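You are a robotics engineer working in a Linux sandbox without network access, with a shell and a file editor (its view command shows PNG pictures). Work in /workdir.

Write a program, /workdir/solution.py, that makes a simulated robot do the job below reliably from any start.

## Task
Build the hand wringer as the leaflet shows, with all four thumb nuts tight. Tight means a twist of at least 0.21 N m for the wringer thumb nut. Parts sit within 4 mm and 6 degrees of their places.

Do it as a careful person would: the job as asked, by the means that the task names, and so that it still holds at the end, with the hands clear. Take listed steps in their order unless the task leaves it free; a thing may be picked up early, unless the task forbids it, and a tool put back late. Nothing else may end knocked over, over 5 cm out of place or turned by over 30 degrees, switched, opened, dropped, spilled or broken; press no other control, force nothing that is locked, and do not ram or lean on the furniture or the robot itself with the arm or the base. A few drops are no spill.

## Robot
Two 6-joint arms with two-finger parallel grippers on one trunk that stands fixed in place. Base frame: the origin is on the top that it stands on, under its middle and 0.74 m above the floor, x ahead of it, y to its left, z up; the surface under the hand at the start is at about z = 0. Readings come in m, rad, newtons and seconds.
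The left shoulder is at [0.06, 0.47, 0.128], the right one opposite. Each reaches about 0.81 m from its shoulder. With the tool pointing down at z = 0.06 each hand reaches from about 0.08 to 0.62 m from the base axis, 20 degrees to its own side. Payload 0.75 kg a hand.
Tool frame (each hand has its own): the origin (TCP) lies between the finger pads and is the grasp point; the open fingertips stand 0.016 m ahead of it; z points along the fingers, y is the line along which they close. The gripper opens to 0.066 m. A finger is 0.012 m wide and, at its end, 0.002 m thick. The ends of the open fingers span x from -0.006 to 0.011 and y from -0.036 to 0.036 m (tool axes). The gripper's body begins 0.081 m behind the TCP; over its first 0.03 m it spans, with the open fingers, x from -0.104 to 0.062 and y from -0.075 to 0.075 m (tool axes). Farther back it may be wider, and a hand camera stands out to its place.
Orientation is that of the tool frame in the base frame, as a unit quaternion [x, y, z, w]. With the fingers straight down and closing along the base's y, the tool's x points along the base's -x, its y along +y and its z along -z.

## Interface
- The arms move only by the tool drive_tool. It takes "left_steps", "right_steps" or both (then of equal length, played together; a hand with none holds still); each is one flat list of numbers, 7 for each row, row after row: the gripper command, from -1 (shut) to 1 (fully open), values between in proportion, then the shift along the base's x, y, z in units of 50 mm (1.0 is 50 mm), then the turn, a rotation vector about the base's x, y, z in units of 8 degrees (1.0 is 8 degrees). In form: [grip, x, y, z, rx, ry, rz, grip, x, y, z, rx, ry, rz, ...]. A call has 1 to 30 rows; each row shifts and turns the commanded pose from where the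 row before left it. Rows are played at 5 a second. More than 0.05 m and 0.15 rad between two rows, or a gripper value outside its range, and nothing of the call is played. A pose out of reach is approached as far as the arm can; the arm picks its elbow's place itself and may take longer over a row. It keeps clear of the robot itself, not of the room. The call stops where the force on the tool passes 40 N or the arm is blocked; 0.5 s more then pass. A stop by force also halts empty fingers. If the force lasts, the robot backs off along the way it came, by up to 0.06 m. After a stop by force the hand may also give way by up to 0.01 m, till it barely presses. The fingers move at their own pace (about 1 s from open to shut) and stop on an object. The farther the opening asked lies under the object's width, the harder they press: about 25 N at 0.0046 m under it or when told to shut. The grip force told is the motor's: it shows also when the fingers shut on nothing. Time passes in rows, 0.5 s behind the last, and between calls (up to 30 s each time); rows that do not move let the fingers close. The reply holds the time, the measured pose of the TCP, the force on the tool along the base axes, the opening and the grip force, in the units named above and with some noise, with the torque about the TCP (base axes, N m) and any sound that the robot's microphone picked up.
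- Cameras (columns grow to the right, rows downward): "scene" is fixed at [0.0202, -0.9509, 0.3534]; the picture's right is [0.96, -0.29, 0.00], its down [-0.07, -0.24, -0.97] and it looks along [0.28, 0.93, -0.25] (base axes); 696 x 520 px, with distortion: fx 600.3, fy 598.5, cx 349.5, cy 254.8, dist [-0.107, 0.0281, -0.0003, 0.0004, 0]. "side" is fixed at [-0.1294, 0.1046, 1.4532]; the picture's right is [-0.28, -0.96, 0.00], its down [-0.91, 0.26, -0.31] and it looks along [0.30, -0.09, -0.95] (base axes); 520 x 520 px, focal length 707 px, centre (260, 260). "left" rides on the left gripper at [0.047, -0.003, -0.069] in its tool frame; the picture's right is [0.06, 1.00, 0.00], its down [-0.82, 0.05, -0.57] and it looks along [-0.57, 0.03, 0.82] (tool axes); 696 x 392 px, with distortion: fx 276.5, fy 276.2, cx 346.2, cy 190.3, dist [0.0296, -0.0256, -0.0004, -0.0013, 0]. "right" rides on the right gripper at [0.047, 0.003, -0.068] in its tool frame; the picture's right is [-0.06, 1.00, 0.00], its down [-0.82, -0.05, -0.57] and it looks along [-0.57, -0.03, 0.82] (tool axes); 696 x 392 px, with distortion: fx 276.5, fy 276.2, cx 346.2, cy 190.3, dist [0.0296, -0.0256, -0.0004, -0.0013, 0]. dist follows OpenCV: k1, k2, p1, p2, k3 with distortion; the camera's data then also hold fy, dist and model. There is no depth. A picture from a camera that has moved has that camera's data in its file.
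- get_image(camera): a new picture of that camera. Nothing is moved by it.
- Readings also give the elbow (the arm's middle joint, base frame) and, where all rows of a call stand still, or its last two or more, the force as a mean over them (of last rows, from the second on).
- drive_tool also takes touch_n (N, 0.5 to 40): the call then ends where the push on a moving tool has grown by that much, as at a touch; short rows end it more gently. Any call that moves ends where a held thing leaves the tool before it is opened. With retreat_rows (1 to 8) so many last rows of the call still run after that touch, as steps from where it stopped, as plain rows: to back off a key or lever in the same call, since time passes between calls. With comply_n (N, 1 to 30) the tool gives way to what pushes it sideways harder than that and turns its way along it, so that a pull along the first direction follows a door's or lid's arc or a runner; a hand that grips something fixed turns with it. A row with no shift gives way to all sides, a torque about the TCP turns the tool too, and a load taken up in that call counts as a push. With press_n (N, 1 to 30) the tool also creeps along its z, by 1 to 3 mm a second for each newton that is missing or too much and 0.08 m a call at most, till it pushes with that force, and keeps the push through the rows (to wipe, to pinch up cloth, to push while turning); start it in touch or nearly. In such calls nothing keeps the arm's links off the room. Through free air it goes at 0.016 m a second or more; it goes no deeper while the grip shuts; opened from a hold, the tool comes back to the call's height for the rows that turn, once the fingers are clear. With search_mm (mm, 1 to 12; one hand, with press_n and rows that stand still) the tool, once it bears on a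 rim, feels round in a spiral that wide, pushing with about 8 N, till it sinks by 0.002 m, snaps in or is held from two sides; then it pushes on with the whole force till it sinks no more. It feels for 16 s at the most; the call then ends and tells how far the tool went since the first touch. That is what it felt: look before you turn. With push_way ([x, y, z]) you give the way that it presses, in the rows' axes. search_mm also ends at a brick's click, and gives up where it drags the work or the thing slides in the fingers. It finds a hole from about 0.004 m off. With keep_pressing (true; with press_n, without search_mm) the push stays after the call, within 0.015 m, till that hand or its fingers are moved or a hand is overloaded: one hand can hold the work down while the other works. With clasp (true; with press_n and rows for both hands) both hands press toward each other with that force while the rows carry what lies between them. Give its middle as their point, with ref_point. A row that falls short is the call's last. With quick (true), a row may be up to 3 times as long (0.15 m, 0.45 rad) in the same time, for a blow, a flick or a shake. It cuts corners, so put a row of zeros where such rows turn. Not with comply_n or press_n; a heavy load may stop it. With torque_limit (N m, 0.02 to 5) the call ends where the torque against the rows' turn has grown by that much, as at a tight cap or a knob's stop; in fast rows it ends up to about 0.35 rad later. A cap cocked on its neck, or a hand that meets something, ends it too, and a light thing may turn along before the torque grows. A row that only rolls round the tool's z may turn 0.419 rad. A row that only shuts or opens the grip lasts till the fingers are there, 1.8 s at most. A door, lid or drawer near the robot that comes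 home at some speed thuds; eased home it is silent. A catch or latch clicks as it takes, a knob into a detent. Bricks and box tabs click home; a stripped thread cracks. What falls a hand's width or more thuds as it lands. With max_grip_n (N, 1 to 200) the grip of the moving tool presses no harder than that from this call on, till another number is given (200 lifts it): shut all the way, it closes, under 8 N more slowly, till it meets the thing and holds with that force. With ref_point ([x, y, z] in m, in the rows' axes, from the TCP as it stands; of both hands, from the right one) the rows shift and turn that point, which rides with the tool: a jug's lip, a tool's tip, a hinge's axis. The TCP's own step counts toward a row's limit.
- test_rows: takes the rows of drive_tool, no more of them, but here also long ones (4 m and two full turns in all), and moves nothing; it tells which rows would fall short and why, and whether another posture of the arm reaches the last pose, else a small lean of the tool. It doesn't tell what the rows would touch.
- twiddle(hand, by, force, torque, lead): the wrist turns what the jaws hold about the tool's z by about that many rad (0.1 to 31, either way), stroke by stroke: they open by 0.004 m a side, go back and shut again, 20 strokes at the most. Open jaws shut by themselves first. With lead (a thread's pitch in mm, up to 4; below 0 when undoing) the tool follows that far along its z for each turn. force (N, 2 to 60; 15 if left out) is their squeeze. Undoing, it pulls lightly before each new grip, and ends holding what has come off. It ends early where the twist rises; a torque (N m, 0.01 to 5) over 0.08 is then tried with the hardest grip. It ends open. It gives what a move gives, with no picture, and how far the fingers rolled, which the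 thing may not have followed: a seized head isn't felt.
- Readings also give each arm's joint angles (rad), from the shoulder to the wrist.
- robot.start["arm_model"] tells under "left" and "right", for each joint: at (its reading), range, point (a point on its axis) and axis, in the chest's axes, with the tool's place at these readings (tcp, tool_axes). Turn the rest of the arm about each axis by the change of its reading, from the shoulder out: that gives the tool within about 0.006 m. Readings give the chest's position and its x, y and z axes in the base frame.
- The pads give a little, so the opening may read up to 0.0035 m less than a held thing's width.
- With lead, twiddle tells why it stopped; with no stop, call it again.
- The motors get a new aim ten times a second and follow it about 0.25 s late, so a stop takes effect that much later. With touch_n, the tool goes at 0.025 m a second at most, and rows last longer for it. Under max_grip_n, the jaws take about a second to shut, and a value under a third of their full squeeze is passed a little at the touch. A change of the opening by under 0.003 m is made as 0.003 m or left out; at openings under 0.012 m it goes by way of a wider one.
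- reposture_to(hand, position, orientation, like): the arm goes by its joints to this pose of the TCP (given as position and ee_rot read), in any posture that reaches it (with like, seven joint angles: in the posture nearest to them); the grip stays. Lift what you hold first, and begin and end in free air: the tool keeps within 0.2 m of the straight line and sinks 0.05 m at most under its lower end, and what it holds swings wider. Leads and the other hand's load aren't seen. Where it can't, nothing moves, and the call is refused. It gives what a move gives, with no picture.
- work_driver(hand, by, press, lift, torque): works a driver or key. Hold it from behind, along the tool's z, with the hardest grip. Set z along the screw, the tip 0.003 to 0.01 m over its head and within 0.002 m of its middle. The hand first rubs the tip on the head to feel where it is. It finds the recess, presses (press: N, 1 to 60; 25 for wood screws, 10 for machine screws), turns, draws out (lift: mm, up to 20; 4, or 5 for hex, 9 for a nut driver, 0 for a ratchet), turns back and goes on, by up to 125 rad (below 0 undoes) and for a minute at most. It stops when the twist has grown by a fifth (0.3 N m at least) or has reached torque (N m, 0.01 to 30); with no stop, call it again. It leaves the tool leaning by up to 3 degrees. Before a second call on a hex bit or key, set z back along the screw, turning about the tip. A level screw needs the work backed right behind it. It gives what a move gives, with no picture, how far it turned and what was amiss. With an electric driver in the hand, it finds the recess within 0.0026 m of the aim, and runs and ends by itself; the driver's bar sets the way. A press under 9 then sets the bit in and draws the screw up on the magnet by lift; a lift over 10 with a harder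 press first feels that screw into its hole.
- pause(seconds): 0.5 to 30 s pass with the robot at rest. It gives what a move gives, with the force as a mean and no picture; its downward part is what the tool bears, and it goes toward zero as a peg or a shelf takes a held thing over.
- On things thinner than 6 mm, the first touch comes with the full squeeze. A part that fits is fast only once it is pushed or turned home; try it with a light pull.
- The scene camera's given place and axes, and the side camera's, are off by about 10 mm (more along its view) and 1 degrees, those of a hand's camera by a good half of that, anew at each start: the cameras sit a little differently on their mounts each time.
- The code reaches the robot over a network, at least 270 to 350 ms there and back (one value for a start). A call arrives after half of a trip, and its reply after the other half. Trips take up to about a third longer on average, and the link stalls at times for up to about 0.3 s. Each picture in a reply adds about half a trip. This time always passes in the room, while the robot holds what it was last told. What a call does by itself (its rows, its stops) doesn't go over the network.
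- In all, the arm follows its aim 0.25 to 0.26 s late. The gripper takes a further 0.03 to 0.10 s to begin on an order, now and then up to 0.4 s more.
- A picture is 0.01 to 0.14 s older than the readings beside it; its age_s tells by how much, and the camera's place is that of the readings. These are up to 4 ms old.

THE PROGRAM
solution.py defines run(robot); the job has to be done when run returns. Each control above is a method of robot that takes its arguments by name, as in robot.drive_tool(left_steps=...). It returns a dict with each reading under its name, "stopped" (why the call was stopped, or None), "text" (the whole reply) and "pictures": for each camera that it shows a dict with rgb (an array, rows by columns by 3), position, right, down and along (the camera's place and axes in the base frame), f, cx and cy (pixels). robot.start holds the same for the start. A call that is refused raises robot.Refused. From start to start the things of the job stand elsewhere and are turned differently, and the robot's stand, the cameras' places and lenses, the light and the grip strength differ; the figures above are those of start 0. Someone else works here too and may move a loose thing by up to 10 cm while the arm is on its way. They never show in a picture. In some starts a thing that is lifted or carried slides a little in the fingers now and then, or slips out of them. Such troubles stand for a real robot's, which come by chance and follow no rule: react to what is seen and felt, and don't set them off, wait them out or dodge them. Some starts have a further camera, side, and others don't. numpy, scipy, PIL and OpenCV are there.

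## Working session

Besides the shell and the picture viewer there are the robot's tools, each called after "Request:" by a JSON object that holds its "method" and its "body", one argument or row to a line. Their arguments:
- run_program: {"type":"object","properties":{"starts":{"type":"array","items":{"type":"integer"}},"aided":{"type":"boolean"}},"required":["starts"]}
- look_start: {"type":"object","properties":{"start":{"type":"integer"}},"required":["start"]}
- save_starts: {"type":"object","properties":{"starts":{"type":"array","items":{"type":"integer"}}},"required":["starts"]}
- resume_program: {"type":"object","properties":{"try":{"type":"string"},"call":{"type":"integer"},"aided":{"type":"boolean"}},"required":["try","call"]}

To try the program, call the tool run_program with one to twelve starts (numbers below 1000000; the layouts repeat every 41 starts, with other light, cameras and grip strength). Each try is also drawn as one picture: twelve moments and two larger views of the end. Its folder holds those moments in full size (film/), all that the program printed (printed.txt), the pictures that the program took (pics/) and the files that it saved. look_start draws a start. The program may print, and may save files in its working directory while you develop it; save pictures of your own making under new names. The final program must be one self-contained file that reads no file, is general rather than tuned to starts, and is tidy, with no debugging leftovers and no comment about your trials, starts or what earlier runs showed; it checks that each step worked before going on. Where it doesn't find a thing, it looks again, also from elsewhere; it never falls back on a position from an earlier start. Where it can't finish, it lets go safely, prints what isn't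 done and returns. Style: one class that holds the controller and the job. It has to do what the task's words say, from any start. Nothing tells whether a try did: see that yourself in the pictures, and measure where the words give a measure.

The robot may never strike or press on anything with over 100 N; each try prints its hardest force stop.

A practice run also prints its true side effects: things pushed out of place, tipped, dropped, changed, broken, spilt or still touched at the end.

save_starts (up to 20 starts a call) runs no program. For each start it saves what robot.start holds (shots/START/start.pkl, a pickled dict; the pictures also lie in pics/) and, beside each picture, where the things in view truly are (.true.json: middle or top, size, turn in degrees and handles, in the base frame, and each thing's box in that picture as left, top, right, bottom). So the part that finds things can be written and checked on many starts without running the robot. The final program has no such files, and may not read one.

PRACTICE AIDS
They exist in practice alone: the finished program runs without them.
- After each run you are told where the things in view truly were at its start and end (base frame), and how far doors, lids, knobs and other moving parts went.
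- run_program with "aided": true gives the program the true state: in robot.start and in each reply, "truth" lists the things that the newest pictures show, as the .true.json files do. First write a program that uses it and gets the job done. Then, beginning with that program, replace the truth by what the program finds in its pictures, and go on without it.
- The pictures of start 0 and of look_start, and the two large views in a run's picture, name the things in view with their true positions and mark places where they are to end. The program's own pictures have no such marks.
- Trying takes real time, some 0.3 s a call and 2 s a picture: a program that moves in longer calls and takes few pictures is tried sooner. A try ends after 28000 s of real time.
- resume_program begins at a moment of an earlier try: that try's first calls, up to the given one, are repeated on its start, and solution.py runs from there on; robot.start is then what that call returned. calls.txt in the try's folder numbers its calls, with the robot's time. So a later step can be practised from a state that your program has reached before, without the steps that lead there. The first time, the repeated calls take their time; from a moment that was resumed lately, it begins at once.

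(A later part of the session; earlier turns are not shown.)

Request:
{"method": "run_program", "body": {
  "starts": [129,130,131,132,133,134,135,136,137,138,139,140]
}}

```text
start 129: the program ran to its end; ended at 4783 s after 1983 calls; force stops 0; side effects: none; picture: runs/037_start129/film.png
truly, at the start (base frame, m): drip pan middle [0.229, -0.058, 0.018], turned 112.0 degrees; drive roller middle [0.327, 0.277, 0.05], turned -90.0 degrees; pressure roller middle [0.247, 0.29, 0.05], turned -90.0 degrees; tall bearing block middle [0.385, -0.23, 0.029], turned 12.0 degrees; short bearing block middle [0.377, -0.438, 0.017], turned 58.0 degrees; tall bearing block middle [0.489, -0.428, 0.029], turned -147.0 degrees; short bearing block middle [0.512, -0.359, 0.019], turned -97.0 degrees; wringer yoke middle [0.501, 0.362, 0.019], turned -102.0 degrees; rubber buffer middle [0.336, -0.364, 0.019], turned -102.0 degrees; rubber buffer middle [0.373, -0.156, 0.019], turned 121.0 degrees; rubber buffer middle [0.309, -0.288, 0.019], turned 158.0 degrees; rubber buffer middle [0.239, -0.408, 0.019], turned -62.0 degrees; wringer thumb nut middle [0.467, -0.262, 0.017], turned 148.0 degrees; wringer thumb nut middle [0.192, -0.234, 0.017], turned 169.0 degrees; wringer thumb nut middle [0.2, -0.315, 0.017], turned -54.0 degrees; wringer thumb nut middle [0.267, -0.323, 0.017], turned -167.0 degrees
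truly, at the end (base frame, m): drip pan middle [0.422, 0.002, 0.032], turned 90.0 degrees; drive roller middle [0.423, -0.012, 0.064], turned -90.0 degrees; pressure roller middle [0.423, 0.001, 0.105], turned 90.0 degrees; tall bearing block middle [0.422, -0.098, 0.085], turned -90.0 degrees; short bearing block middle [0.422, -0.098, 0.116], turned -90.0 degrees; tall bearing block middle [0.423, 0.098, 0.085], turned -90.0 degrees; short bearing block middle [0.422, 0.098, 0.116], turned -90.0 degrees; wringer yoke middle [0.423, 0.0, 0.156], turned -90.0 degrees; rubber buffer middle [0.451, 0.098, 0.136], turned 173.0 degrees; rubber buffer middle [0.395, -0.098, 0.136], turned 142.0 degrees; rubber buffer middle [0.395, 0.098, 0.136], turned -22.0 degrees; rubber buffer middle [0.451, -0.098, 0.136], turned 112.0 degrees; wringer thumb nut middle [0.395, 0.098, 0.163], turned 123.0 degrees; wringer thumb nut middle [0.451, 0.098, 0.164], turned 174.0 degrees; wringer thumb nut middle [0.395, -0.098, 0.163], turned 63.0 degrees; wringer thumb nut middle [0.451, -0.098, 0.163], turned -31.0 degrees
the drip pan is no longer where it was
the base of the wringer does not show where it was
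the base of the wringer does not show where it was
the drive roller is no longer where it was
the drive roller is no longer where it was
the base of the wringer does not show where it was
the base of the wringer does not show where it was
the base of the wringer does not show where it was
the base of the wringer does not show where it was
the rubber buffer has shifted too far in the fingers
the base of the wringer does not show where it was
the rubber buffer has shifted too far in the fingers
the rubber buffer has shifted too far in the fingers
the rubber buffer does not go into its place
the rubber buffer has shifted too far in the fingers
the rubber buffer does not go into its place
the rubber buffer has shifted too far in the fingers
the rubber buffer has shifted too far in the fingers
the base of the wringer does not show where it was
the rubber buffer has shifted too far in the fingers
the rubber buffer has shifted too far in the fingers
the yoke is no longer where it was
the base of the wringer does not show where it was
The wringer is built and its four thumb nuts are tight.

start 130: the program ran to its end; ended at 2519 s after 855 calls; force stops 0; side effects: none; picture: runs/037_start130/film.png
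truly, at the start (base frame, m): drip pan middle [0.233, 0.008, 0.018], turned 135.0 degrees; drive roller middle [0.327, 0.277, 0.05], turned -90.0 degrees; pressure roller middle [0.247, 0.29, 0.05], turned -90.0 degrees; tall bearing block middle [0.413, -0.261, 0.029], turned 70.0 degrees; short bearing block middle [0.254, -0.394, 0.019], turned -68.0 degrees; tall bearing block middle [0.508, -0.456, 0.01], turned 121.0 degrees; short bearing block middle [0.511, -0.312, 0.019], turned -84.0 degrees; wringer yoke middle [0.523, 0.3, 0.019], turned -163.0 degrees; rubber buffer middle [0.44, -0.143, 0.019], turned 82.0 degrees; rubber buffer middle [0.299, -0.132, 0.019], turned 105.0 degrees; rubber buffer middle [0.166, -0.249, 0.008], turned -87.0 degrees; rubber buffer middle [0.174, -0.36, 0.008], turned -86.0 degrees; wringer thumb nut middle [0.44, -0.315, 0.017], turned 167.0 degrees; wringer thumb nut middle [0.179, -0.146, 0.012], turned -79.0 degrees; wringer thumb nut middle [0.33, -0.286, 0.017], turned 104.0 degrees; wringer thumb nut middle [0.33, -0.402, 0.017], turned -54.0 degrees
truly, at the end (base frame, m): drip pan middle [0.424, 0.0, 0.032], turned 90.0 degrees; drive roller middle [0.424, -0.014, 0.064], turned -90.0 degrees; pressure roller middle [0.424, -0.001, 0.105], turned 90.0 degrees; tall bearing block middle [0.425, 0.099, 0.085], turned 90.0 degrees; short bearing block middle [0.424, 0.099, 0.116], turned -90.0 degrees; tall bearing block middle [0.424, -0.098, 0.085], turned 90.0 degrees; short bearing block middle [0.423, -0.098, 0.116], turned 90.0 degrees; wringer yoke middle [0.423, 0.0, 0.156], turned 90.0 degrees; rubber buffer middle [0.452, 0.098, 0.136], turned -23.0 degrees; rubber buffer middle [0.396, 0.098,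 0.136], turned -173.0 degrees; rubber buffer middle [0.452, -0.097, 0.136], turned -143.0 degrees; rubber buffer middle [0.395, -0.097, 0.136], turned 23.0 degrees; wringer thumb nut middle [0.396, -0.098, 0.163], turned -81.0 degrees; wringer thumb nut middle [0.452, 0.098, 0.163], turned -43.0 degrees; wringer thumb nut middle [0.396, 0.098, 0.163], turned -148.0 degrees; wringer thumb nut middle [0.452, -0.098, 0.163], turned 104.0 degrees
no hand can get at a tall bearing block
no hand can get at a tall bearing block
no hand can get at a tall bearing block
the short bearing block lies otherwise than it seemed
The wringer is built and its four thumb nuts are tight.

start 131: the program ran to its end; ended at 2408 s after 826 calls; force stops 0; side effects: none; picture: runs/037_start131/film.png
truly, at the start (base frame, m): drip pan middle [0.227, 0.001, 0.018], turned 40.0 degrees; drive roller middle [0.327, 0.277, 0.05], turned -90.0 degrees; pressure roller middle [0.247, 0.29, 0.05], turned -90.0 degrees; tall bearing block middle [0.423, -0.231, 0.029], turned -13.0 degrees; short bearing block middle [0.334, -0.38, 0.019], turned 162.0 degrees; tall bearing block middle [0.509, -0.292, 0.029], turned 90.0 degrees; short bearing block middle [0.438, -0.365, 0.019], turned -90.0 degrees; wringer yoke middle [0.48, 0.349, 0.019], turned -73.0 degrees; rubber buffer middle [0.511, -0.386, 0.019], turned -167.0 degrees; rubber buffer middle [0.297, -0.214, 0.019], turned -70.0 degrees; rubber buffer middle [0.289, -0.143, 0.019], turned 131.0 degrees; rubber buffer middle [0.383, -0.319, 0.019], turned -21.0 degrees; wringer thumb nut middle [0.489, -0.243, 0.017], turned 103.0 degrees; wringer thumb nut middle [0.462, -0.405, 0.017], turned 163.0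 degrees; wringer thumb nut middle [0.351, -0.209, 0.017], turned -94.0 degrees; wringer thumb nut middle [0.227, -0.374, 0.017], turned 83.0 degrees
truly, at the end (base frame, m): drip pan middle [0.424, 0.001, 0.032], turned 90.0 degrees; drive roller middle [0.423, -0.013, 0.064], turned -90.0 degrees; pressure roller middle [0.423, -0.001, 0.105], turned 90.0 degrees; tall bearing block middle [0.423, -0.098, 0.085], turned -90.0 degrees; short bearing block middle [0.423, 0.099, 0.116], turned 90.0 degrees; tall bearing block middle [0.423, 0.099, 0.085], turned 90.0 degrees; short bearing block middle [0.423, -0.098, 0.116], turned 90.0 degrees; wringer yoke middle [0.423, 0.001, 0.156], turned 90.0 degrees; rubber buffer middle [0.451, -0.097, 0.136], turned 1.0 degrees; rubber buffer middle [0.395, 0.099, 0.136], turned -142.0 degrees; rubber buffer middle [0.451, 0.099, 0.136], turned -175.0 degrees; rubber buffer middle [0.395, -0.097, 0.136], turned -141.0 degrees; wringer thumb nut middle [0.395, -0.098, 0.163], turned -150.0 degrees; wringer thumb nut middle [0.451, -0.098, 0.163], turned -36.0 degrees; wringer thumb nut middle [0.395, 0.098, 0.163], turned 155.0 degrees; wringer thumb nut middle [0.451, 0.098, 0.163], turned -123.0 degrees
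the short bearing block is no longer where it was
the rubber buffer has shifted too far in the fingers
the rubber buffer has shifted too far in the fingers
The wringer is built and its four thumb nuts are tight.

start 132: the program ran to its end; ended at 2347 s after 832 calls; force stops 0; side effects: none; picture: runs/037_start132/film.png
truly, at the start (base frame, m): drip pan middle [0.197, 0.099, 0.018], turned -76.0 degrees; drive roller middle [0.327, 0.327, 0.05], turned -90.0 degrees; pressure roller middle [0.247, 0.34, 0.05], turned -90.0 degrees; tall bearing block middle [0.438, -0.15, 0.029], turned -90.0 degrees; short bearing block middle [0.398, -0.241, 0.019], turned -18.0 degrees; tall bearing block middle [0.508, -0.355, 0.029], turned -173.0 degrees; short bearing block middle [0.431, -0.337, 0.019], turned -144.0 degrees; wringer yoke middle [0.488, 0.404, 0.019], turned -53.0 degrees; rubber buffer middle [0.325, -0.064, 0.019], turned 116.0 degrees; rubber buffer middle [0.339, -0.363, 0.019], turned 117.0 degrees; rubber buffer middle [0.281, -0.277, 0.019], turned -147.0 degrees; rubber buffer middle [0.247, -0.346, 0.019], turned -118.0 degrees; wringer thumb nut middle [0.268, -0.229, 0.017], turned 171.0 degrees; wringer thumb nut middle [0.198, -0.354, 0.017], turned -96.0 degrees; wringer thumb nut middle [0.204, -0.197, 0.017], turned 174.0 degrees; wringer thumb nut middle [0.508, -0.272, 0.017], turned 95.0 degrees
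truly, at the end (base frame, m): drip pan middle [0.425, 0.05, 0.032], turned -90.0 degrees; drive roller middle [0.423, 0.037, 0.064], turned -90.0 degrees; pressure roller middle [0.424, 0.05, 0.105], turned 90.0 degrees; tall bearing block middle [0.423, 0.149, 0.085], turned -90.0 degrees; short bearing block middle [0.423, -0.047, 0.116], turned -91.0 degrees; tall bearing block middle [0.423, -0.048, 0.085], turned -90.0 degrees; short bearing block middle [0.424, 0.148, 0.116], turned -90.0 degrees; wringer yoke middle [0.423, 0.051, 0.156], turned -90.0 degrees; rubber buffer middle [0.396, -0.047, 0.136], turned 151.0 degrees; rubber buffer middle [0.395, 0.149, 0.136], turned -110.0 degrees; rubber buffer middle [0.451, 0.149, 0.136], turned 156.0 degrees; rubber buffer middle [0.451, -0.048, 0.136], turned 102.0 degrees; wringer thumb nut middle [0.396, 0.148, 0.163], turned -132.0 degrees; wringer thumb nut middle [0.395, -0.048, 0.163], turned -14.0 degrees; wringer thumb nut middle [0.452, 0.148, 0.163], turned -94.0 degrees; wringer thumb nut middle [0.451, -0.048, 0.163], turned -174.0 degrees
The wringer is built and its four thumb nuts are tight.

start 133: the program ran to its end; ended at 2256 s after 762 calls; force stops 0; side effects: none; picture: runs/037_start133/film.png
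truly, at the start (base frame, m): drip pan middle [0.212, -0.061, 0.018], turned -172.0 degrees; drive roller middle [0.327, 0.277, 0.05], turned -90.0 degrees; pressure roller middle [0.247, 0.29, 0.05], turned -90.0 degrees; tall bearing block middle [0.398, -0.182, 0.029], turned 97.0 degrees; short bearing block middle [0.438, -0.255, 0.019], turned -90.0 degrees; tall bearing block middle [0.532, -0.343, 0.027], turned 112.0 degrees; short bearing block middle [0.474, -0.402, 0.019], turned -109.0 degrees; wringer yoke middle [0.435, 0.362, 0.019], turned 92.0 degrees; rubber buffer middle [0.276, -0.147, 0.019], turned 155.0 degrees; rubber buffer middle [0.213, -0.385, 0.019], turned -103.0 degrees; rubber buffer middle [0.401, -0.35, 0.019], turned -170.0 degrees; rubber buffer middle [0.318, -0.326, 0.019], turned 134.0 degrees; wringer thumb nut middle [0.305, -0.411, 0.017], turned -109.0 degrees; wringer thumb nut middle [0.379, -0.42, 0.017], turned 38.0 degrees; wringer thumb nut middle [0.311, -0.277, 0.017], turned 154.0 degrees; wringer thumb nut middle [0.363, -0.23, 0.017], turned -112.0 degrees
truly, at the end (base frame, m): drip pan middle [0.423, 0.001, 0.032], turned -90.0 degrees; drive roller middle [0.423, -0.012, 0.064], turned -90.0 degrees; pressure roller middle [0.424, 0.0, 0.105], turned 90.0 degrees; tall bearing block middle [0.424, -0.098, 0.085], turned 90.0 degrees; short bearing block middle [0.424, -0.098, 0.116], turned 90.0 degrees; tall bearing block middle [0.423, 0.099, 0.085], turned 90.0 degrees; short bearing block middle [0.423, 0.099, 0.116], turned -90.0 degrees; wringer yoke middle [0.424, 0.0, 0.156], turned -90.0 degrees; rubber buffer middle [0.452, 0.099, 0.136], turned 144.0 degrees; rubber buffer middle [0.395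, -0.098, 0.136], turned 180.0 degrees; rubber buffer middle [0.395, 0.099, 0.136], turned -23.0 degrees; rubber buffer middle [0.451, -0.097, 0.136], turned -66.0 degrees; wringer thumb nut middle [0.396, -0.097, 0.163], turned 21.0 degrees; wringer thumb nut middle [0.395, 0.099, 0.163], turned -122.0 degrees; wringer thumb nut middle [0.451, 0.099, 0.163], turned -21.0 degrees; wringer thumb nut middle [0.452, -0.097, 0.163], turned -17.0 degrees
the thumb nut lies otherwise than it seemed
The wringer is built and its four thumb nuts are tight.

start 134: the program ran to its end; ended at 2371 s after 815 calls; force stops 0; side effects: none; picture: runs/037_start134/film.png
truly, at the start (base frame, m): drip pan middle [0.205, -0.05, 0.018], turned 30.0 degrees; drive roller middle [0.327, 0.277, 0.05], turned -90.0 degrees; pressure roller middle [0.247, 0.29, 0.05], turned -90.0 degrees; tall bearing block middle [0.375, -0.191, 0.029], turned 0.0 degrees; short bearing block middle [0.202, -0.299, 0.019], turned 136.0 degrees; tall bearing block middle [0.228, -0.422, 0.029], turned -58.0 degrees; short bearing block middle [0.521, -0.386, 0.018], turned -116.0 degrees; wringer yoke middle [0.448, 0.28, 0.019], turned -90.0 degrees; rubber buffer middle [0.167, -0.167, 0.008], turned -92.0 degrees; rubber buffer middle [0.189, -0.234, 0.019], turned 16.0 degrees; rubber buffer middle [0.432, -0.169, 0.019], turned -43.0 degrees; rubber buffer middle [0.314, -0.221, 0.019], turned 86.0 degrees; wringer thumb nut middle [0.394, -0.391, 0.017], turned 167.0 degrees; wringer thumb nut middle [0.229, -0.184, 0.017], turned 51.0 degrees; wringer thumb nut middle [0.335, -0.417, 0.017], turned 144.0 degrees; wringer thumb nut middle [0.442, -0.414, 0.017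], turned -150.0 degrees
truly, at the end (base frame, m): drip pan middle [0.423, 0.001, 0.032], turned 90.0 degrees; drive roller middle [0.424, -0.014, 0.064], turned -90.0 degrees; pressure roller middle [0.424, -0.001, 0.105], turned 90.0 degrees; tall bearing block middle [0.424, -0.098, 0.085], turned -90.0 degrees; short bearing block middle [0.424, 0.098, 0.116], turned 90.0 degrees; tall bearing block middle [0.424, 0.099, 0.085], turned -90.0 degrees; short bearing block middle [0.423, -0.098, 0.116], turned -90.0 degrees; wringer yoke middle [0.424, 0.0, 0.156], turned -90.0 degrees; rubber buffer middle [0.396, -0.098, 0.136], turned 68.0 degrees; rubber buffer middle [0.451, 0.098, 0.136], turned -36.0 degrees; rubber buffer middle [0.452, -0.098, 0.136], turned -168.0 degrees; rubber buffer middle [0.396, 0.098, 0.136], turned -127.0 degrees; wringer thumb nut middle [0.395, 0.098, 0.163], turned -34.0 degrees; wringer thumb nut middle [0.451, 0.098, 0.163], turned 7.0 degrees; wringer thumb nut middle [0.452, -0.098, 0.163], turned 2.0 degrees; wringer thumb nut middle [0.396, -0.098, 0.163], turned -34.0 degrees
the rubber buffer lies otherwise than it seemed
the right arm was stopped: stopped in row 5 (right hand): the held thing left the tool; the commanded pose is now the measured one
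The wringer is built and its four thumb nuts are tight.

start 135: the program ran to its end; ended at 2223 s after 788 calls; force stops 0; side effects: none; picture: runs/037_start135/film.png
truly, at the start (base frame, m): drip pan middle [0.225, -0.005, 0.018], turned -65.0 degrees; drive roller middle [0.327, 0.277, 0.05], turned -90.0 degrees; pressure roller middle [0.247, 0.29, 0.05], turned -90.0 degrees; tall bearing block middle [0.445, -0.17, 0.029], turned 47.0 degrees; short bearing block middle [0.258, -0.381, 0.019], turned 60.0 degrees; tall bearing block middle [0.175, -0.191, 0.027], turned -138.0 degrees; short bearing block middle [0.432, -0.397, 0.019], turned 165.0 degrees; wringer yoke middle [0.493, 0.339, 0.019], turned -84.0 degrees; rubber buffer middle [0.334, -0.007, 0.019], turned 99.0 degrees; rubber buffer middle [0.534, -0.328, 0.008], turned -98.0 degrees; rubber buffer middle [0.484, -0.413, 0.019], turned 125.0 degrees; rubber buffer middle [0.368, -0.219, 0.019], turned 152.0 degrees; wringer thumb nut middle [0.179, -0.372, 0.012], turned 144.0 degrees; wringer thumb nut middle [0.277, -0.135, 0.017], turned 37.0 degrees; wringer thumb nut middle [0.361, -0.394, 0.017], turned 106.0 degrees; wringer thumb nut middle [0.328, -0.136, 0.017], turned 19.0 degrees
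truly, at the end (base frame, m): drip pan middle [0.424, -0.001, 0.032], turned -90.0 degrees; drive roller middle [0.424, -0.014, 0.064], turned -90.0 degrees; pressure roller middle [0.424, -0.001, 0.105], turned 90.0 degrees; tall bearing block middle [0.424, 0.098, 0.085], turned -90.0 degrees; short bearing block middle [0.424, -0.098, 0.116], turned -90.0 degrees; tall bearing block middle [0.424, -0.099, 0.085], turned 90.0 degrees; short bearing block middle [0.424, 0.098, 0.116], turned 90.0 degrees; wringer yoke middle [0.425, -0.001, 0.156], turned 90.0 degrees; rubber buffer middle [0.451, 0.098, 0.136], turned 67.0 degrees; rubber buffer middle [0.395, -0.098, 0.136], turned 7.0 degrees; rubber buffer middle [0.396, 0.098, 0.136], turned 84.0 degrees; rubber buffer middle [0.451, -0.099, 0.136], turned 7.0 degrees; wringer thumb nut middle [0.395, -0.098, 0.163], turned 49.0 degrees; wringer thumb nut middle [0.452, 0.098, 0.163], turned 101.0 degrees; wringer thumb nut middle [0.451, -0.098, 0.163], turned -86.0 degrees; wringer thumb nut middle [0.396, 0.098, 0.163], turned 74.0 degrees
the rubber buffer lies otherwise than it seemed
The wringer is built and its four thumb nuts are tight.

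start 136: the program ran to its end; ended at 2282 s after 790 calls; force stops 1, the hardest at 40 N; side effects: none; picture: runs/037_start136/film.png
truly, at the start (base frame, m): drip pan middle [0.216, 0.051, 0.018], turned -177.0 degrees; drive roller middle [0.327, 0.277, 0.05], turned -90.0 degrees; pressure roller middle [0.247, 0.29, 0.05], turned -90.0 degrees; tall bearing block middle [0.196, -0.172, 0.029], turned 46.0 degrees; short bearing block middle [0.446, -0.437, 0.018], turned 20.0 degrees; tall bearing block middle [0.46, -0.292, 0.029], turned 88.0 degrees; short bearing block middle [0.384, -0.358, 0.019], turned -10.0 degrees; wringer yoke middle [0.448, 0.28, 0.019], turned -90.0 degrees; rubber buffer middle [0.296, -0.44, 0.01], turned 33.0 degrees; rubber buffer middle [0.269, -0.114, 0.019], turned -14.0 degrees; rubber buffer middle [0.323, -0.133, 0.019], turned 162.0 degrees; rubber buffer middle [0.296, -0.061, 0.019], turned -115.0 degrees; wringer thumb nut middle [0.219, -0.437, 0.012], turned 46.0 degrees; wringer thumb nut middle [0.2, -0.083, 0.017], turned 31.0 degrees; wringer thumb nut middle [0.526, -0.359, 0.012], turned -94.0 degrees; wringer thumb nut middle [0.172, -0.346, 0.014], turned 91.0 degrees
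truly, at the end (base frame, m): drip pan middle [0.422, 0.0, 0.032], turned 90.0 degrees; drive roller middle [0.423, -0.012, 0.064], turned -90.0 degrees; pressure roller middle [0.424, 0.001, 0.105], turned 90.0 degrees; tall bearing block middle [0.424, 0.099, 0.085], turned 90.0 degrees; short bearing block middle [0.424, 0.098, 0.116], turned 90.0 degrees; tall bearing block middle [0.423, -0.097, 0.085], turned -90.0 degrees; short bearing block middle [0.423, -0.097, 0.116], turned 90.0 degrees; wringer yoke middle [0.423, 0.0, 0.156], turned -90.0 degrees; rubber buffer middle [0.395, -0.098, 0.136], turned -123.0 degrees; rubber buffer middle [0.395, 0.099, 0.136], turned 99.0 degrees; rubber buffer middle [0.45, -0.098, 0.136], turned -157.0 degrees; rubber buffer middle [0.451, 0.098, 0.136], turned 10.0 degrees; wringer thumb nut middle [0.45, -0.098, 0.163], turned 148.0 degrees; wringer thumb nut middle [0.451, 0.098, 0.163], turned 79.0 degrees; wringer thumb nut middle [0.395, 0.098, 0.163], turned -89.0 degrees; wringer thumb nut middle [0.394, -0.098, 0.163], turned -146.0 degrees
the thumb nut lies otherwise than it seemed
the right arm was stopped: stopped in row 11 (right hand): the force on the tool passed its limit at 40 N (the readings are from after the stop); the commanded pose is now the measured one
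The wringer is built and its four thumb nuts are tight.

start 137: the program ran to its end; ended at 2213 s after 754 calls; force stops 0; side effects: none; picture: runs/037_start137/film.png
truly, at the start (base frame, m): drip pan middle [0.276, 0.005, 0.018], turned -79.0 degrees; drive roller middle [0.327, 0.277, 0.05], turned -90.0 degrees; pressure roller middle [0.247, 0.29, 0.05], turned -90.0 degrees; tall bearing block middle [0.442, -0.18, 0.029], turned 37.0 degrees; short bearing block middle [0.259, -0.201, 0.019], turned 147.0 degrees; tall bearing block middle [0.278, -0.414, 0.029], turned -176.0 degrees; short bearing block middle [0.354, -0.221, 0.019], turned 104.0 degrees; wringer yoke middle [0.448, 0.28, 0.019], turned -90.0 degrees; rubber buffer middle [0.189, 0.02, 0.019], turned -46.0 degrees; rubber buffer middle [0.193, -0.086, 0.019], turned 26.0 degrees; rubber buffer middle [0.369, -0.163, 0.019], turned 170.0 degrees; rubber buffer middle [0.514, -0.385, 0.019], turned -8.0 degrees; wringer thumb nut middle [0.18, -0.14, 0.012], turned -78.0 degrees; wringer thumb nut middle [0.191, -0.191, 0.017], turned -165.0 degrees; wringer thumb nut middle [0.283, -0.329, 0.017], turned 87.0 degrees; wringer thumb nut middle [0.218, -0.429, 0.017], turned -48.0 degrees
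truly, at the end (base frame, m): drip pan middle [0.424, 0.002, 0.032], turned -90.0 degrees; drive roller middle [0.424, -0.013, 0.064], turned -90.0 degrees; pressure roller middle [0.423, 0.001, 0.105], turned 90.0 degrees; tall bearing block middle [0.424, -0.097, 0.085], turned -90.0 degrees; short bearing block middle [0.423, 0.099, 0.116], turned 90.0 degrees; tall bearing block middle [0.423, 0.099, 0.085], turned -90.0 degrees; short bearing block middle [0.424, -0.097, 0.116], turned -90.0 degrees; wringer yoke middle [0.424, 0.001, 0.156], turned -90.0 degrees; rubber buffer middle [0.451, 0.098, 0.136], turned -157.0 degrees; rubber buffer middle [0.395, 0.098, 0.136], turned -170.0 degrees; rubber buffer middle [0.395, -0.098, 0.136], turned 153.0 degrees; rubber buffer middle [0.451, -0.098, 0.136], turned 162.0 degrees; wringer thumb nut middle [0.395, 0.098, 0.163], turned 165.0 degrees; wringer thumb nut middle [0.451, 0.098, 0.163], turned -54.0 degrees; wringer thumb nut middle [0.452, -0.098, 0.163], turned -151.0 degrees; wringer thumb nut middle [0.396, -0.098, 0.163], turned 145.0 degrees
The wringer is built and its four thumb nuts are tight.

start 138: the program ran to its end; ended at 2722 s after 981 calls; force stops 0; side effects: none; picture: runs/037_start138/film.png
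truly, at the start (base frame, m): drip pan middle [0.221, -0.077, 0.018], turned 158.0 degrees; drive roller middle [0.327, 0.277, 0.05], turned -90.0 degrees; pressure roller middle [0.247, 0.29, 0.05], turned -90.0 degrees; tall bearing block middle [0.383, -0.468, 0.01], turned -75.0 degrees; short bearing block middle [0.314, -0.238, 0.019], turned 146.0 degrees; tall bearing block middle [0.438, -0.31, 0.029], turned -90.0 degrees; short bearing block middle [0.478, -0.433, 0.018], turned -14.0 degrees; wringer yoke middle [0.466, 0.377, 0.019], turned 67.0 degrees; rubber buffer middle [0.291, -0.369, 0.019], turned -142.0 degrees; rubber buffer middle [0.504, -0.163, 0.019], turned -77.0 degrees; rubber buffer middle [0.236, -0.409, 0.019], turned -52.0 degrees; rubber buffer middle [0.468, -0.152, 0.019], turned 169.0 degrees; wringer thumb nut middle [0.23, -0.208, 0.017], turned 102.0 degrees; wringer thumb nut middle [0.266, -0.312, 0.017], turned -94.0 degrees; wringer thumb nut middle [0.181, -0.316, 0.013], turned -104.0 degrees; wringer thumb nut middle [0.359, -0.324, 0.017], turned 36.0 degrees
truly, at the end (base frame, m): drip pan middle [0.428, 0.001, 0.032], turned -88.0 degrees; drive roller middle [0.427, -0.013, 0.064], turned -88.0 degrees; pressure roller middle [0.426, 0.0, 0.105], turned 92.0 degrees; tall bearing block middle [0.43, -0.099, 0.085], turned 92.0 degrees; short bearing block middle [0.429, -0.099, 0.116], turned -88.0 degrees; tall bearing block middle [0.423, 0.098, 0.085], turned -88.0 degrees; short bearing block middle [0.423, 0.098, 0.116], turned 92.0 degrees; wringer yoke middle [0.426, -0.001, 0.156], turned 92.0 degrees; rubber buffer middle [0.452, 0.098, 0.136], turned 82.0 degrees; rubber buffer middle [0.457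, -0.097, 0.136], turned -156.0 degrees; rubber buffer middle [0.396, 0.096, 0.136], turned -171.0 degrees; rubber buffer middle [0.401, -0.099, 0.136], turned -21.0 degrees; wringer thumb nut middle [0.457, -0.098, 0.163], turned -111.0 degrees; wringer thumb nut middle [0.396, 0.097, 0.163], turned -6.0 degrees; wringer thumb nut middle [0.452, 0.098, 0.163], turned 81.0 degrees; wringer thumb nut middle [0.401, -0.099, 0.163], turned 31.0 degrees
the rubber buffer has shifted too far in the fingers
the rubber buffer has shifted too far in the fingers
the left arm was stopped: stopped in row 9 (left hand): the held thing left the tool; the commanded pose is now the measured one
the fingers did not close on a thumb nut as they should
The wringer is built and its four thumb nuts are tight.

start 139: the program ran to its end; ended at 2382 s after 861 calls; force stops 0; side effects: none; picture: runs/037_start139/film.png
truly, at the start (base frame, m): drip pan middle [0.208, 0.075, 0.018], turned 81.0 degrees; drive roller middle [0.327, 0.277, 0.05], turned -90.0 degrees; pressure roller middle [0.247, 0.29, 0.05], turned -90.0 degrees; tall bearing block middle [0.408, -0.207, 0.029], turned 114.0 degrees; short bearing block middle [0.511, -0.283, 0.019], turned 164.0 degrees; tall bearing block middle [0.409, -0.401, 0.029], turned 85.0 degrees; short bearing block middle [0.524, -0.401, 0.018], turned -55.0 degrees; wringer yoke middle [0.472, 0.304, 0.019], turned 89.0 degrees; rubber buffer middle [0.363, -0.346, 0.019], turned 92.0 degrees; rubber buffer middle [0.33, -0.189, 0.019], turned 119.0 degrees; rubber buffer middle [0.299, -0.347, 0.019], turned 35.0 degrees; rubber buffer middle [0.223, -0.126, 0.019], turned 20.0 degrees; wringer thumb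 nut middle [0.271, -0.158, 0.017], turned -134.0 degrees; wringer thumb nut middle [0.429, -0.318, 0.017], turned -158.0 degrees; wringer thumb nut middle [0.3, -0.413, 0.017], turned 102.0 degrees; wringer thumb nut middle [0.193, -0.375, 0.017], turned -150.0 degrees
truly, at the end (base frame, m): drip pan middle [0.423, 0.0, 0.032], turned 90.0 degrees; drive roller middle [0.423, -0.014, 0.064], turned -90.0 degrees; pressure roller middle [0.424, 0.002, 0.105], turned 90.0 degrees; tall bearing block middle [0.424, 0.099, 0.085], turned 90.0 degrees; short bearing block middle [0.424, 0.099, 0.116], turned 90.0 degrees; tall bearing block middle [0.424, -0.098, 0.085], turned -90.0 degrees; short bearing block middle [0.424, -0.098, 0.116], turned -90.0 degrees; wringer yoke middle [0.423, 0.0, 0.156], turned 90.0 degrees; rubber buffer middle [0.395, 0.098, 0.136], turned 16.0 degrees; rubber buffer middle [0.451, -0.097, 0.136], turned -67.0 degrees; rubber buffer middle [0.395, -0.097, 0.136], turned -173.0 degrees; rubber buffer middle [0.451, 0.098, 0.136], turned 34.0 degrees; wringer thumb nut middle [0.451, 0.098, 0.163], turned -163.0 degrees; wringer thumb nut middle [0.395, -0.098, 0.163], turned -10.0 degrees; wringer thumb nut middle [0.395, 0.098, 0.163], turned -30.0 degrees; wringer thumb nut middle [0.451, -0.098, 0.163], turned 45.0 degrees
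the rubber buffer has shifted too far in the fingers
The wringer is built and its four thumb nuts are tight.

start 140: the program ran to its end; ended at 2456 s after 886 calls; force stops 0; side effects: none; picture: runs/037_start140/film.png
truly, at the start (base frame, m): drip pan middle [0.246, 0.091, 0.018], turned 3.0 degrees; drive roller middle [0.327, 0.277, 0.05], turned -90.0 degrees; pressure roller middle [0.247, 0.29, 0.05], turned -90.0 degrees; tall bearing block middle [0.344, -0.268, 0.029], turned 154.0 degrees; short bearing block middle [0.258, -0.327, 0.019], turned -109.0 degrees; tall bearing block middle [0.475, -0.26, 0.029], turned 42.0 degrees; short bearing block middle [0.479, -0.426, 0.019], turned 14.0 degrees; wringer yoke middle [0.455, 0.299, 0.019], turned 100.0 degrees; rubber buffer middle [0.243, -0.408, 0.019], turned 80.0 degrees; rubber buffer middle [0.413, -0.415, 0.019], turned 171.0 degrees; rubber buffer middle [0.143, -0.34, 0.01], turned 80.0 degrees; rubber buffer middle [0.198, -0.135, 0.019], turned 90.0 degrees; wringer thumb nut middle [0.178, -0.216, 0.01], turned -118.0 degrees; wringer thumb nut middle [0.485, -0.155, 0.017], turned 79.0 degrees; wringer thumb nut middle [0.37, -0.424, 0.017], turned -113.0 degrees; wringer thumb nut middle [0.262, -0.189, 0.017], turned -119.0 degrees
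truly, at the end (base frame, m): drip pan middle [0.423, -0.001, 0.032], turned 90.0 degrees; drive roller middle [0.424, -0.014, 0.064], turned -90.0 degrees; pressure roller middle [0.424, 0.0, 0.105], turned 90.0 degrees; tall bearing block middle [0.424, 0.098, 0.085], turned 90.0 degrees; short bearing block middle [0.423, -0.098, 0.116], turned 91.0 degrees; tall bearing block middle [0.423, -0.099, 0.085], turned -90.0 degrees; short bearing block middle [0.424, 0.098, 0.116], turned 90.0 degrees; wringer yoke middle [0.422, -0.001, 0.156], turned 90.0 degrees; rubber buffer middle [0.395, 0.099, 0.136], turned -38.0 degrees; rubber buffer middle [0.451, -0.098, 0.136], turned -7.0 degrees; rubber buffer middle [0.395, -0.098, 0.136], turned -54.0 degrees; rubber buffer middle [0.451, 0.098, 0.136], turned -157.0 degrees; wringer thumb nut middle [0.395, 0.098, 0.163], turned 83.0 degrees; wringer thumb nut middle [0.395, -0.098, 0.163], turned -58.0 degrees; wringer thumb nut middle [0.451, -0.098, 0.163], turned 114.0 degrees; wringer thumb nut middle [0.451, 0.098, 0.163], turned -177.0 degrees
the rubber buffer has shifted too far in the fingers
the rubber buffer is not in the fingers as it should be
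The wringer is built and its four thumb nuts are tight.
```

```bash
cd /workdir && cp solution.py /workdir/old/solution_037.py; cat pl.py ps.py; ls runs/037_start129 | head; ls runs/037_start129/pics | wc -l; cat runs/037_start129/printed.txt | head -5
```

```text
"""pl.py 026_83 t0 t1: the pictures of an unaided run with the number of drive calls between them"""
import sys,glob,json,numpy as np
run,s=sys.argv[1].split('_'); d='/workdir/runs/%s_start%s'%(run,s); t0,t1=map(float,sys.argv[2:4])
calls=[l.split() for l in open(d+'/calls.txt') if l[0].isdigit()]
shots=[c for c in calls if c[3]=='get_image']; files=sorted((f for f in glob.glob(d+'/pics/*.png') if not f.split('/')[-1].startswith('000_')),key=lambda f:int(f.split('/')[-1].split('_')[0]))
last=0
for c,f in zip(shots,files):
    if t0<=float(c[1])<=t1:
        j=json.load(open(f[:-4]+'.json')); print('(+%d) %s t%.0f %s'%(int(c[0])-last-1,f.split('/')[-1][:-4].replace('_left','L').replace('_right','R'),float(c[1]),np.round(np.array(j['position'])*1e3).astype(int)),end=' ')
    last=int(c[0])
print('(+%d) end'%(len(calls)-last))
"""list or tile the pictures of an unaided run: ps.py 026_87 t0 t1 [scale] -> /tmp/o.png"""
import sys,glob,json,cv2,numpy as np
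run,s=sys.argv[1].split('_'); d='/workdir/runs/%s_start%s'%(run,s); t0,t1=map(float,sys.argv[2:4]); sc=float(sys.argv[4]) if len(sys.argv)>4 else .45
calls=[l.split() for l in open(d+'/calls.txt') if l[0].isdigit()]
shots=[c for c in calls if c[3]=='get_image']; files=sorted((f for f in glob.glob(d+'/pics/*.png') if not f.split('/')[-1].startswith('000_')),key=lambda f:int(f.split('/')[-1].split('_')[0]))
ims=[]
for c,f in zip(shots,files):
    if t0<=float(c[1])<=t1:
        j=json.load(open(f[:-4]+'.json')); im=cv2.resize(cv2.imread(f),None,fx=sc,fy=sc,interpolation=cv2.INTER_AREA if sc<1 else cv2.INTER_CUBIC)
        cv2.putText(im,'%s #%s t%s'%(f.split('/')[-1][:-4],c[0],c[1]),(2,12),0,.42,(0,255,255),1); ims.append(im)
        print(f.split('/')[-1][:-4],'#'+c[0],c[1],np.round(np.array(j['position'])*1e3).astype(int),end='; ')
n=max(1,int(1700//ims[0].shape[1])); ims+=[0*ims[0]]*(-len(ims)%n)
cv2.imwrite('/tmp/o.png',np.vstack([np.hstack(ims[i:i+n]) for i in range(0,len(ims),n)])); print(len(shots),len(files))
calls.txt
film
film.png
pics
printed.txt
solution.py
780
the drip pan is no longer where it was
the base of the wringer does not show where it was
the base of the wringer does not show where it was
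the drive roller is no longer where it was
the drive roller is no longer where it was
```

View /workdir/runs/037_start129/film.png

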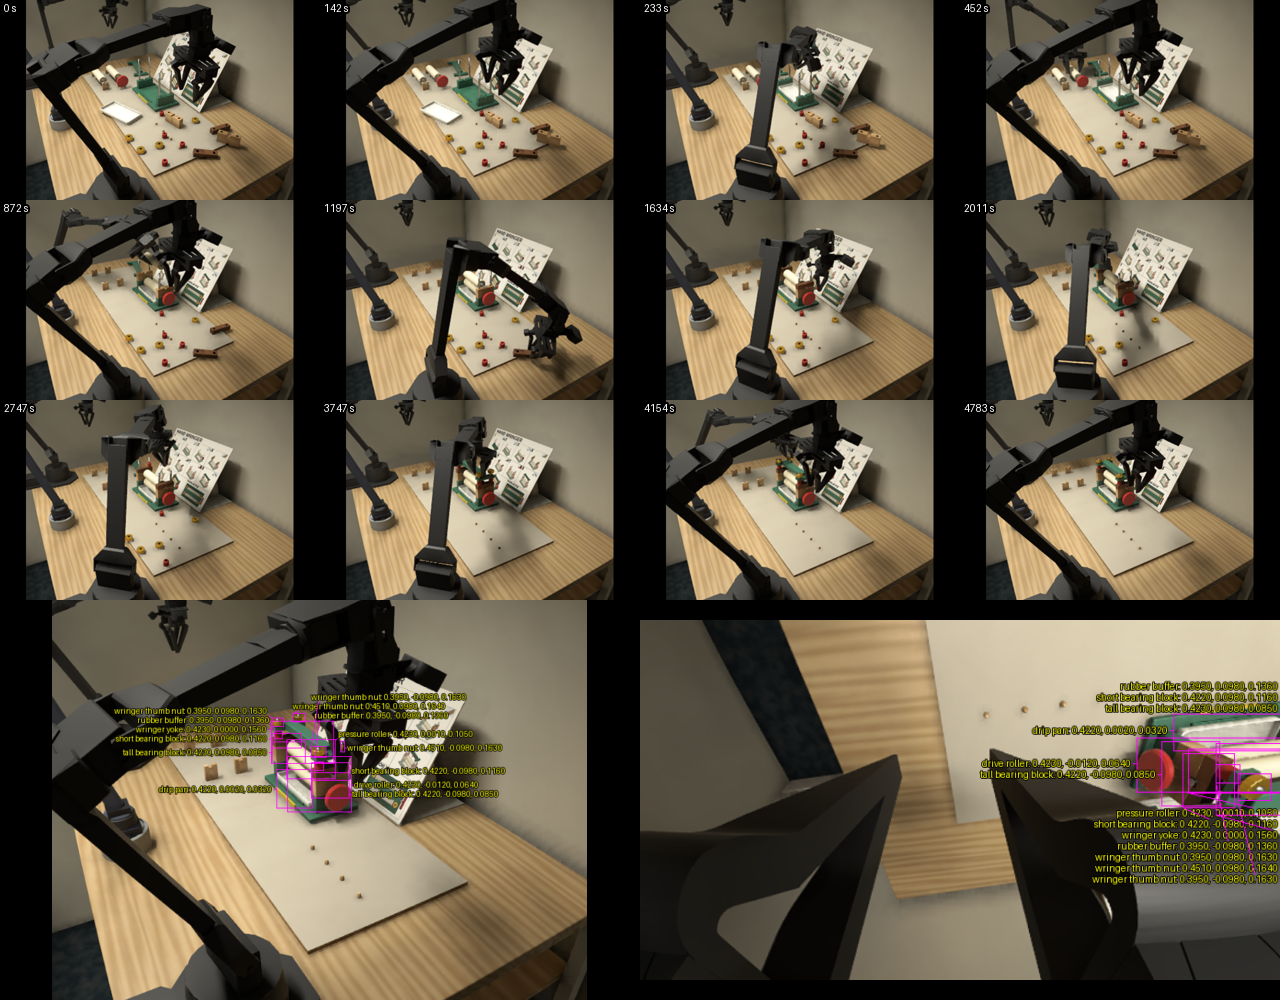

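Request:
{"method": "save_starts", "body": {
  "starts": [129,136,138]
}}

```text
shots/129: start.pkl, pics/000_scene.true.json, pics/000_right.true.json, pics/000_left.true.json, pics/000_side.true.json
shots/136: start.pkl, pics/000_scene.true.json, pics/000_right.true.json, pics/000_left.true.json, pics/000_side.true.json
shots/138: start.pkl, pics/000_scene.true.json, pics/000_right.true.json, pics/000_left.true.json, pics/000_side.true.json
```

```bash
cd /workdir && cat src/f_calib.py; python pl.py 037_129 0 260; cat runs/037_start129/pics/003_right.json 2>/dev/null | head -c 900; ls runs/037_start129/pics | head -12
```

```text
# ---------------------------------------------------------------- where the hands truly are

# An arm's errors: offsets of its joints (rad), how they bend under torque (rad / N m), and a step of the camera's mount.
ERROR_SPREAD = np.r_[0.01, 0.01, 0.012, 0.03, 0.03, 0.05, 1e-6, 0.001, 0.0015, 0.004, 0.004, 1e-6,
                     [0.5 * MM] * 3, [0.005] * 3]


def true_joints(arm, joints, errors):
    return joints + errors[:6] + errors[6:12] * gravity_torques(arm, joints)


def true_tool(arm, joints):
    return linkage(arm, true_joints(arm, joints, arm.errors)).tool


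def readings_for(arm, poses):
    """The joint readings at which the tool truly takes the poses, and how far they stay within the arm's range."""
    wanted, spare = joints_for(arm, poses)
    joints = wanted - (true_joints(arm, wanted, arm.errors) - wanted)
    within = np.minimum(joints - arm.limits[:, 0], arm.limits[:, 1] - joints).min(-1) - 0.03
    return joints, np.min([spare, within, joints[..., 2] - arm.bend - 0.38], axis=0)


def find_bias(views):
    """Where the pictures' data have the camera on the tool, and by how much the readings of position lie off these data."""
    slopes = np.concatenate([np.c_[view.reading[:3, :3], np.eye(3)] for view in views] + [0.3 * np.eye(6)[3:]])
    offsets = np.concatenate([view.stated[:3, 3] - view.reading[:3, 3] for view in views] + [np.zeros(3)])
    return np.split(np.linalg.lstsq(slopes, offsets, rcond=None)[0], 2)


def camera_mount(arm, errors):
    """The camera's pose on the tool; the step turns it about the fingertips, whose place in the picture is well known."""
    return frame(errors[12:15], turn(errors[15:18])) @ arm.mount


def make_sighting(arm, view, fit):
    """What a fit of the station in one view tells about the arm."""
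    back = np.kron(np.eye(2), view.pose[:3, :3].T)
    firm = back @ fit.firmness @ back.T
    firm = firm @ np.linalg.inv(np.eye(6) + np.linalg.inv(firmness(0.6, 0.08)) @ firm)
    values, vectors = np.linalg.eigh((firm + firm.T) / 2)
    return Record(arm=arm, joints=view.joints, seen=inverse(view.pose) @ fit.pose,
                  root=(vectors * np.sqrt(np.maximum(values, 0))).T)


def calibrate(arms, sightings, station):
    """Fits both arms' errors and the station's place to all sightings; returns the station's pose."""
    spread = np.r_[ERROR_SPREAD, ERROR_SPREAD, 0.1, 0.1, 0.1]

    def placed(values):
        return frame((values[36], values[37], MAT_TOP), turn(Z * values[38]))

    def misfits(values):
        rows = [(values - np.r_[np.zeros(36), start[36:]]) / spread]
        for arm, errors in zip(arms, (values[:18], values[18:36])):
            own = [each for each in sightings if each.arm is arm]
            if own:
                tools = linkage(arm, true_joints(arm, np.array([each.joints for each in own]), errors)).tool
                expected = np.linalg.inv(tools @ camera_mount(arm, errors)) @ placed(values)
                steps = step_between(expected, np.array([each.seen for each in own]))
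                rows.append(np.einsum('nij,nj->ni', np.array([each.root for each in own]), steps).ravel())
        return np.concatenate(rows)

    start = np.r_[arms[0].errors, arms[1].errors, station[:2, 3], np.radians(heading(station[:, 0]))]
    values = least_squares(misfits, start, x_scale=spread, loss='soft_l1', f_scale=2.5, max_nfev=12).x
    arms[0].errors, arms[1].errors = values[:18], values[18:36]
    return placed(values)


(+2) 004R t6 [ 367 -161  368] (+1) 006R t9 [ 406 -140  341] (+1) 009R t12 [268 -57 313] (+1) 011R t15 [ 249 -273  366] (+1) 014R t20 [ 422 -346  316] (+1) 016R t23 [ 452 -165  302] (+2) 020L t32 [394  85 350] (+1) 023L t36 [290  42 328] (+1) 025L t39 [270 244 380] (+1) 028L t43 [426 316 318] (+1) 030L t46 [405 149 288] (+1) 033L t76 [280 396 315] (+1) 035L t79 [280 265 313] (+1) 038L t82 [419 266 311] (+1) 040L t86 [204 101 316] (+2) 044R t108 [ 189 -102  227] (+1) 047R t123 [ 178 -107  294] (+1) 049R t126 [ 318 -144  292] (+1) 051R t130 [ 173 -282  293] (+1) 054R t132 [ 312 -306  293] (+2) 058L t148 [138 -14 221] (+1) 061L t152 [162  -9 139] (+2) 065R t166 [253  -6 228] (+1) 068R t174 [ 218 -133  142] (+6) 076R t187 [ 212 -126  128] (+1) 078R t190 [223 -40 186] (+8) 089R t213 [379 -55 126] (+3) 094R t220 [379 -54 108] (+4) 100R t236 [422  -6 244] (+3) 105L t248 [237 340 286] (+1) 107L t254 [320 337 158] (+2) end
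000_left.json
000_left.png
000_right.json
000_right.png
000_scene.json
000_scene.png
000_side.json
000_side.png
004_right.json
004_right.png
006_right.json
006_right.png
```

```bash
cd /workdir && cat runs/037_start129/pics/006_right.json; echo; sed -n 1,75p src/c_pic.py; cat src/e_fingers.py
```

```text
{"position": [0.4061, -0.1399, 0.3413], "right": [0.6115, 0.6823, 0.4007], "down": [0.7635, -0.6418, -0.0719], "along": [0.2081, 0.3499, -0.9134], "f": 276.5, "cx": 346.2, "cy": 190.3, "fy": 276.2, "dist": [0.0296, -0.0256, -0.0004, -0.0013, 0], "model": "radial", "age_s": 0.041}
# ---------------------------------------------------------------- pictures

def make_view(picture):
    """A picture without lens distortion, with the camera's stated pose (x right, y down, z ahead)."""
    focal = np.array([picture['f'], picture.get('fy', picture['f'])])
    centre = np.array([picture['cx'], picture['cy']], float)
    matrix = np.array([[focal[0], 0, centre[0]], [0, focal[1], centre[1]], [0, 0, 1]])
    rgb = np.asarray(picture['rgb'], np.float32)
    size = rgb.shape[1::-1]
    maps = cv2.initUndistortRectifyMap(matrix, np.array(picture.get('dist', [0.0] * 5), float), None, matrix, size,
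                                       cv2.CV_32FC1)
    rgb = np.clip(cv2.remap(rgb, *maps, cv2.INTER_CUBIC, borderMode=cv2.BORDER_REPLICATE), 0, 255)
    framed = (maps[0] > 1) & (maps[0] < size[0] - 2) & (maps[1] > 1) & (maps[1] < size[1] - 2)
    u, _, v = np.linalg.svd(np.c_[picture['right'], picture['down'], picture['along']])
    return Record(rgb=cv2.GaussianBlur(rgb, (0, 0), 0.6), focal=focal, centre=centre, framed=framed, usable=framed,
                  pose=frame(picture['position'], u @ v), mount=frame(), width=0)


def halved(view):
    if not hasattr(view, 'half'):
        view.half = Record(rgb=cv2.pyrDown(view.rgb), focal=view.focal / 2, centre=view.centre / 2, pose=view.pose,
                           usable=view.usable[::2, ::2], arm=view.arm)
    return view.half


def project(view, points):
    seen = carry(inverse(view.pose), points)
    return seen[..., :2] / np.maximum(seen[..., 2:], 1e-3) * view.focal + view.centre


def sight(view, pixels):
    """The directions that the pixels look along."""
    flat = (np.asarray(pixels, float) - view.centre) / view.focal
    return np.concatenate([flat, np.ones(flat.shape[:-1] + (1,))], -1) @ view.pose[:3, :3].T


def point_at_height(view, pixels, height):
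    ray = sight(view, pixels)
    return view.pose[:3, 3] + ray * (height - view.pose[2, 3]) / np.minimum(ray[..., 2:], -1e-3)


def sample(image, pixels):
    flat = np.asarray(pixels, np.float32).reshape(-1, 2)
    padded = np.zeros((-(-len(flat) // 256) * 256 or 256, 2), np.float32)
    padded[:len(flat)] = flat
    values = cv2.remap(image, padded.reshape(-1, 256, 2), None, cv2.INTER_LINEAR, borderMode=cv2.BORDER_REPLICATE)
    return values.reshape(len(padded), -1)[:len(flat)].reshape(np.shape(pixels)[:-1] + image.shape[2:])


def falls_on(mask, pixels):
    column, row = np.round(pixels).astype(int).T
    height, width = mask.shape
    within = (column >= 0) & (column < width) & (row >= 0) & (row < height)
    return within & mask[np.clip(row, 0, height - 1), np.clip(column, 0, width - 1)]


def is_in_sight(view, points):
    """Which points show in the picture: beside the fingers, or between them."""
    seen, pixels = carry(inverse(view.pose), points), project(view, points)
    between = abs(carry(view.mount, seen)[:, 1]) < view.width / 2
    return (seen[:, 2] > 0.02) & (falls_on(view.usable, pixels) | between & falls_on(view.framed, pixels))


def silhouette(view, shape, pose, corner=(0, 0), size=None):
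    """Which pixels the shape covers, in a window of the picture."""
    mask = np.zeros(view.usable.shape if size is None else size[::-1], np.uint8)
    for hull in shape.hulls:
        pixels = np.clip(project(view, carry(pose, hull)) - corner, -4000, 4000)
        cv2.fillConvexPoly(mask, cv2.convexHull(np.round(pixels * 8).astype(np.int32)), 1, cv2.LINE_8, 3)
    return mask


def visible_edges(view, shape, pose, covers=()):
    """The edge samples of a shape that show in a view, where other things (with shape and pose) may cover them."""
    eye = carry(inverse(pose), view.pose[:3, 3])
# ---------------------------------------------------------------- the fingers in the hand's own camera

FINGER_OUTLINE = np.array([(16.2, 18.0, -20), (9.7, 0, 16), (-0.7, 0, 16), (-13.6, 3.5, -20)]) * MM


def finger_outlines(width):
    return [(FINGER_OUTLINE + Y * width / 2) * (1, side, 1) for side in (-1, 1)]


def mask_fingers(view, tool, width):
    mask = np.zeros(view.framed.shape, np.uint8)
    for outline in finger_outlines(width):
        outer, near, far, inner = project(view, carry(tool, outline))
        outer, inner = near + 900 * unit(outer - near), far + 900 * unit(inner - far)
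        cv2.fillPoly(mask, [np.round([outer, near, far, inner, outer + inner - far]).astype(np.int32)], 1)
    view.usable = view.framed & (cv2.dilate(mask, np.ones((7, 7))) == 0)
    view.mount, view.width = inverse(tool) @ view.pose, width


def find_camera_mount(views, stated, width):
    """Where the camera truly sits on the tool, from the fingers' outline in the mean of several pictures."""
    view = Record(**{**vars(views[0]), 'pose': stated, 'usable': views[0].framed,
                     'rgb': sum(each.rgb for each in views) / len(views)})
    points, along = [], []
    for side, outline in zip((-1, 1), finger_outlines(width)):
        for start, end, count in zip(outline, outline[1:], (16, 8, 16)):
            points.append(start + (end - start) * np.linspace(0.1, 0.9, count)[:, None])
            along.append(np.tile(unit(end - start) * side, (count, 1)))
    fingers = Record(points=np.concatenate(points), along=np.concatenate(along),
                     boxes=[], cylinders=[], mouths=[], spacing=2 * MM)
    edges = visible_edges(view, fingers, frame())
    shade = np.log(cv2.GaussianBlur(view.rgb.sum(2), (0, 0), 1.5) + 20)
    best = (-1, None)
    for depth in range(-30, 31, 2):
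        shifts = np.array([(a, b, depth) for a in range(-16, 17) for b in range(-18, 19)]) * MM @ stated[:3, :3].T
        pixels = project(view, edges.points + shifts[:, None])
        steps = sample(shade, pixels + 3 * edges.normals) - sample(shade, pixels - 3 * edges.normals)
        scores = abs(np.clip(steps, -1, 1).mean(1))
        best = max(best, (scores.max(), tuple(shifts[scores.argmax()])))
    fit = fit_pose(view, fingers, frame(best[1]), firmness(10, 0.3), believed=frame())
    return inverse(fit.pose) @ stated
```

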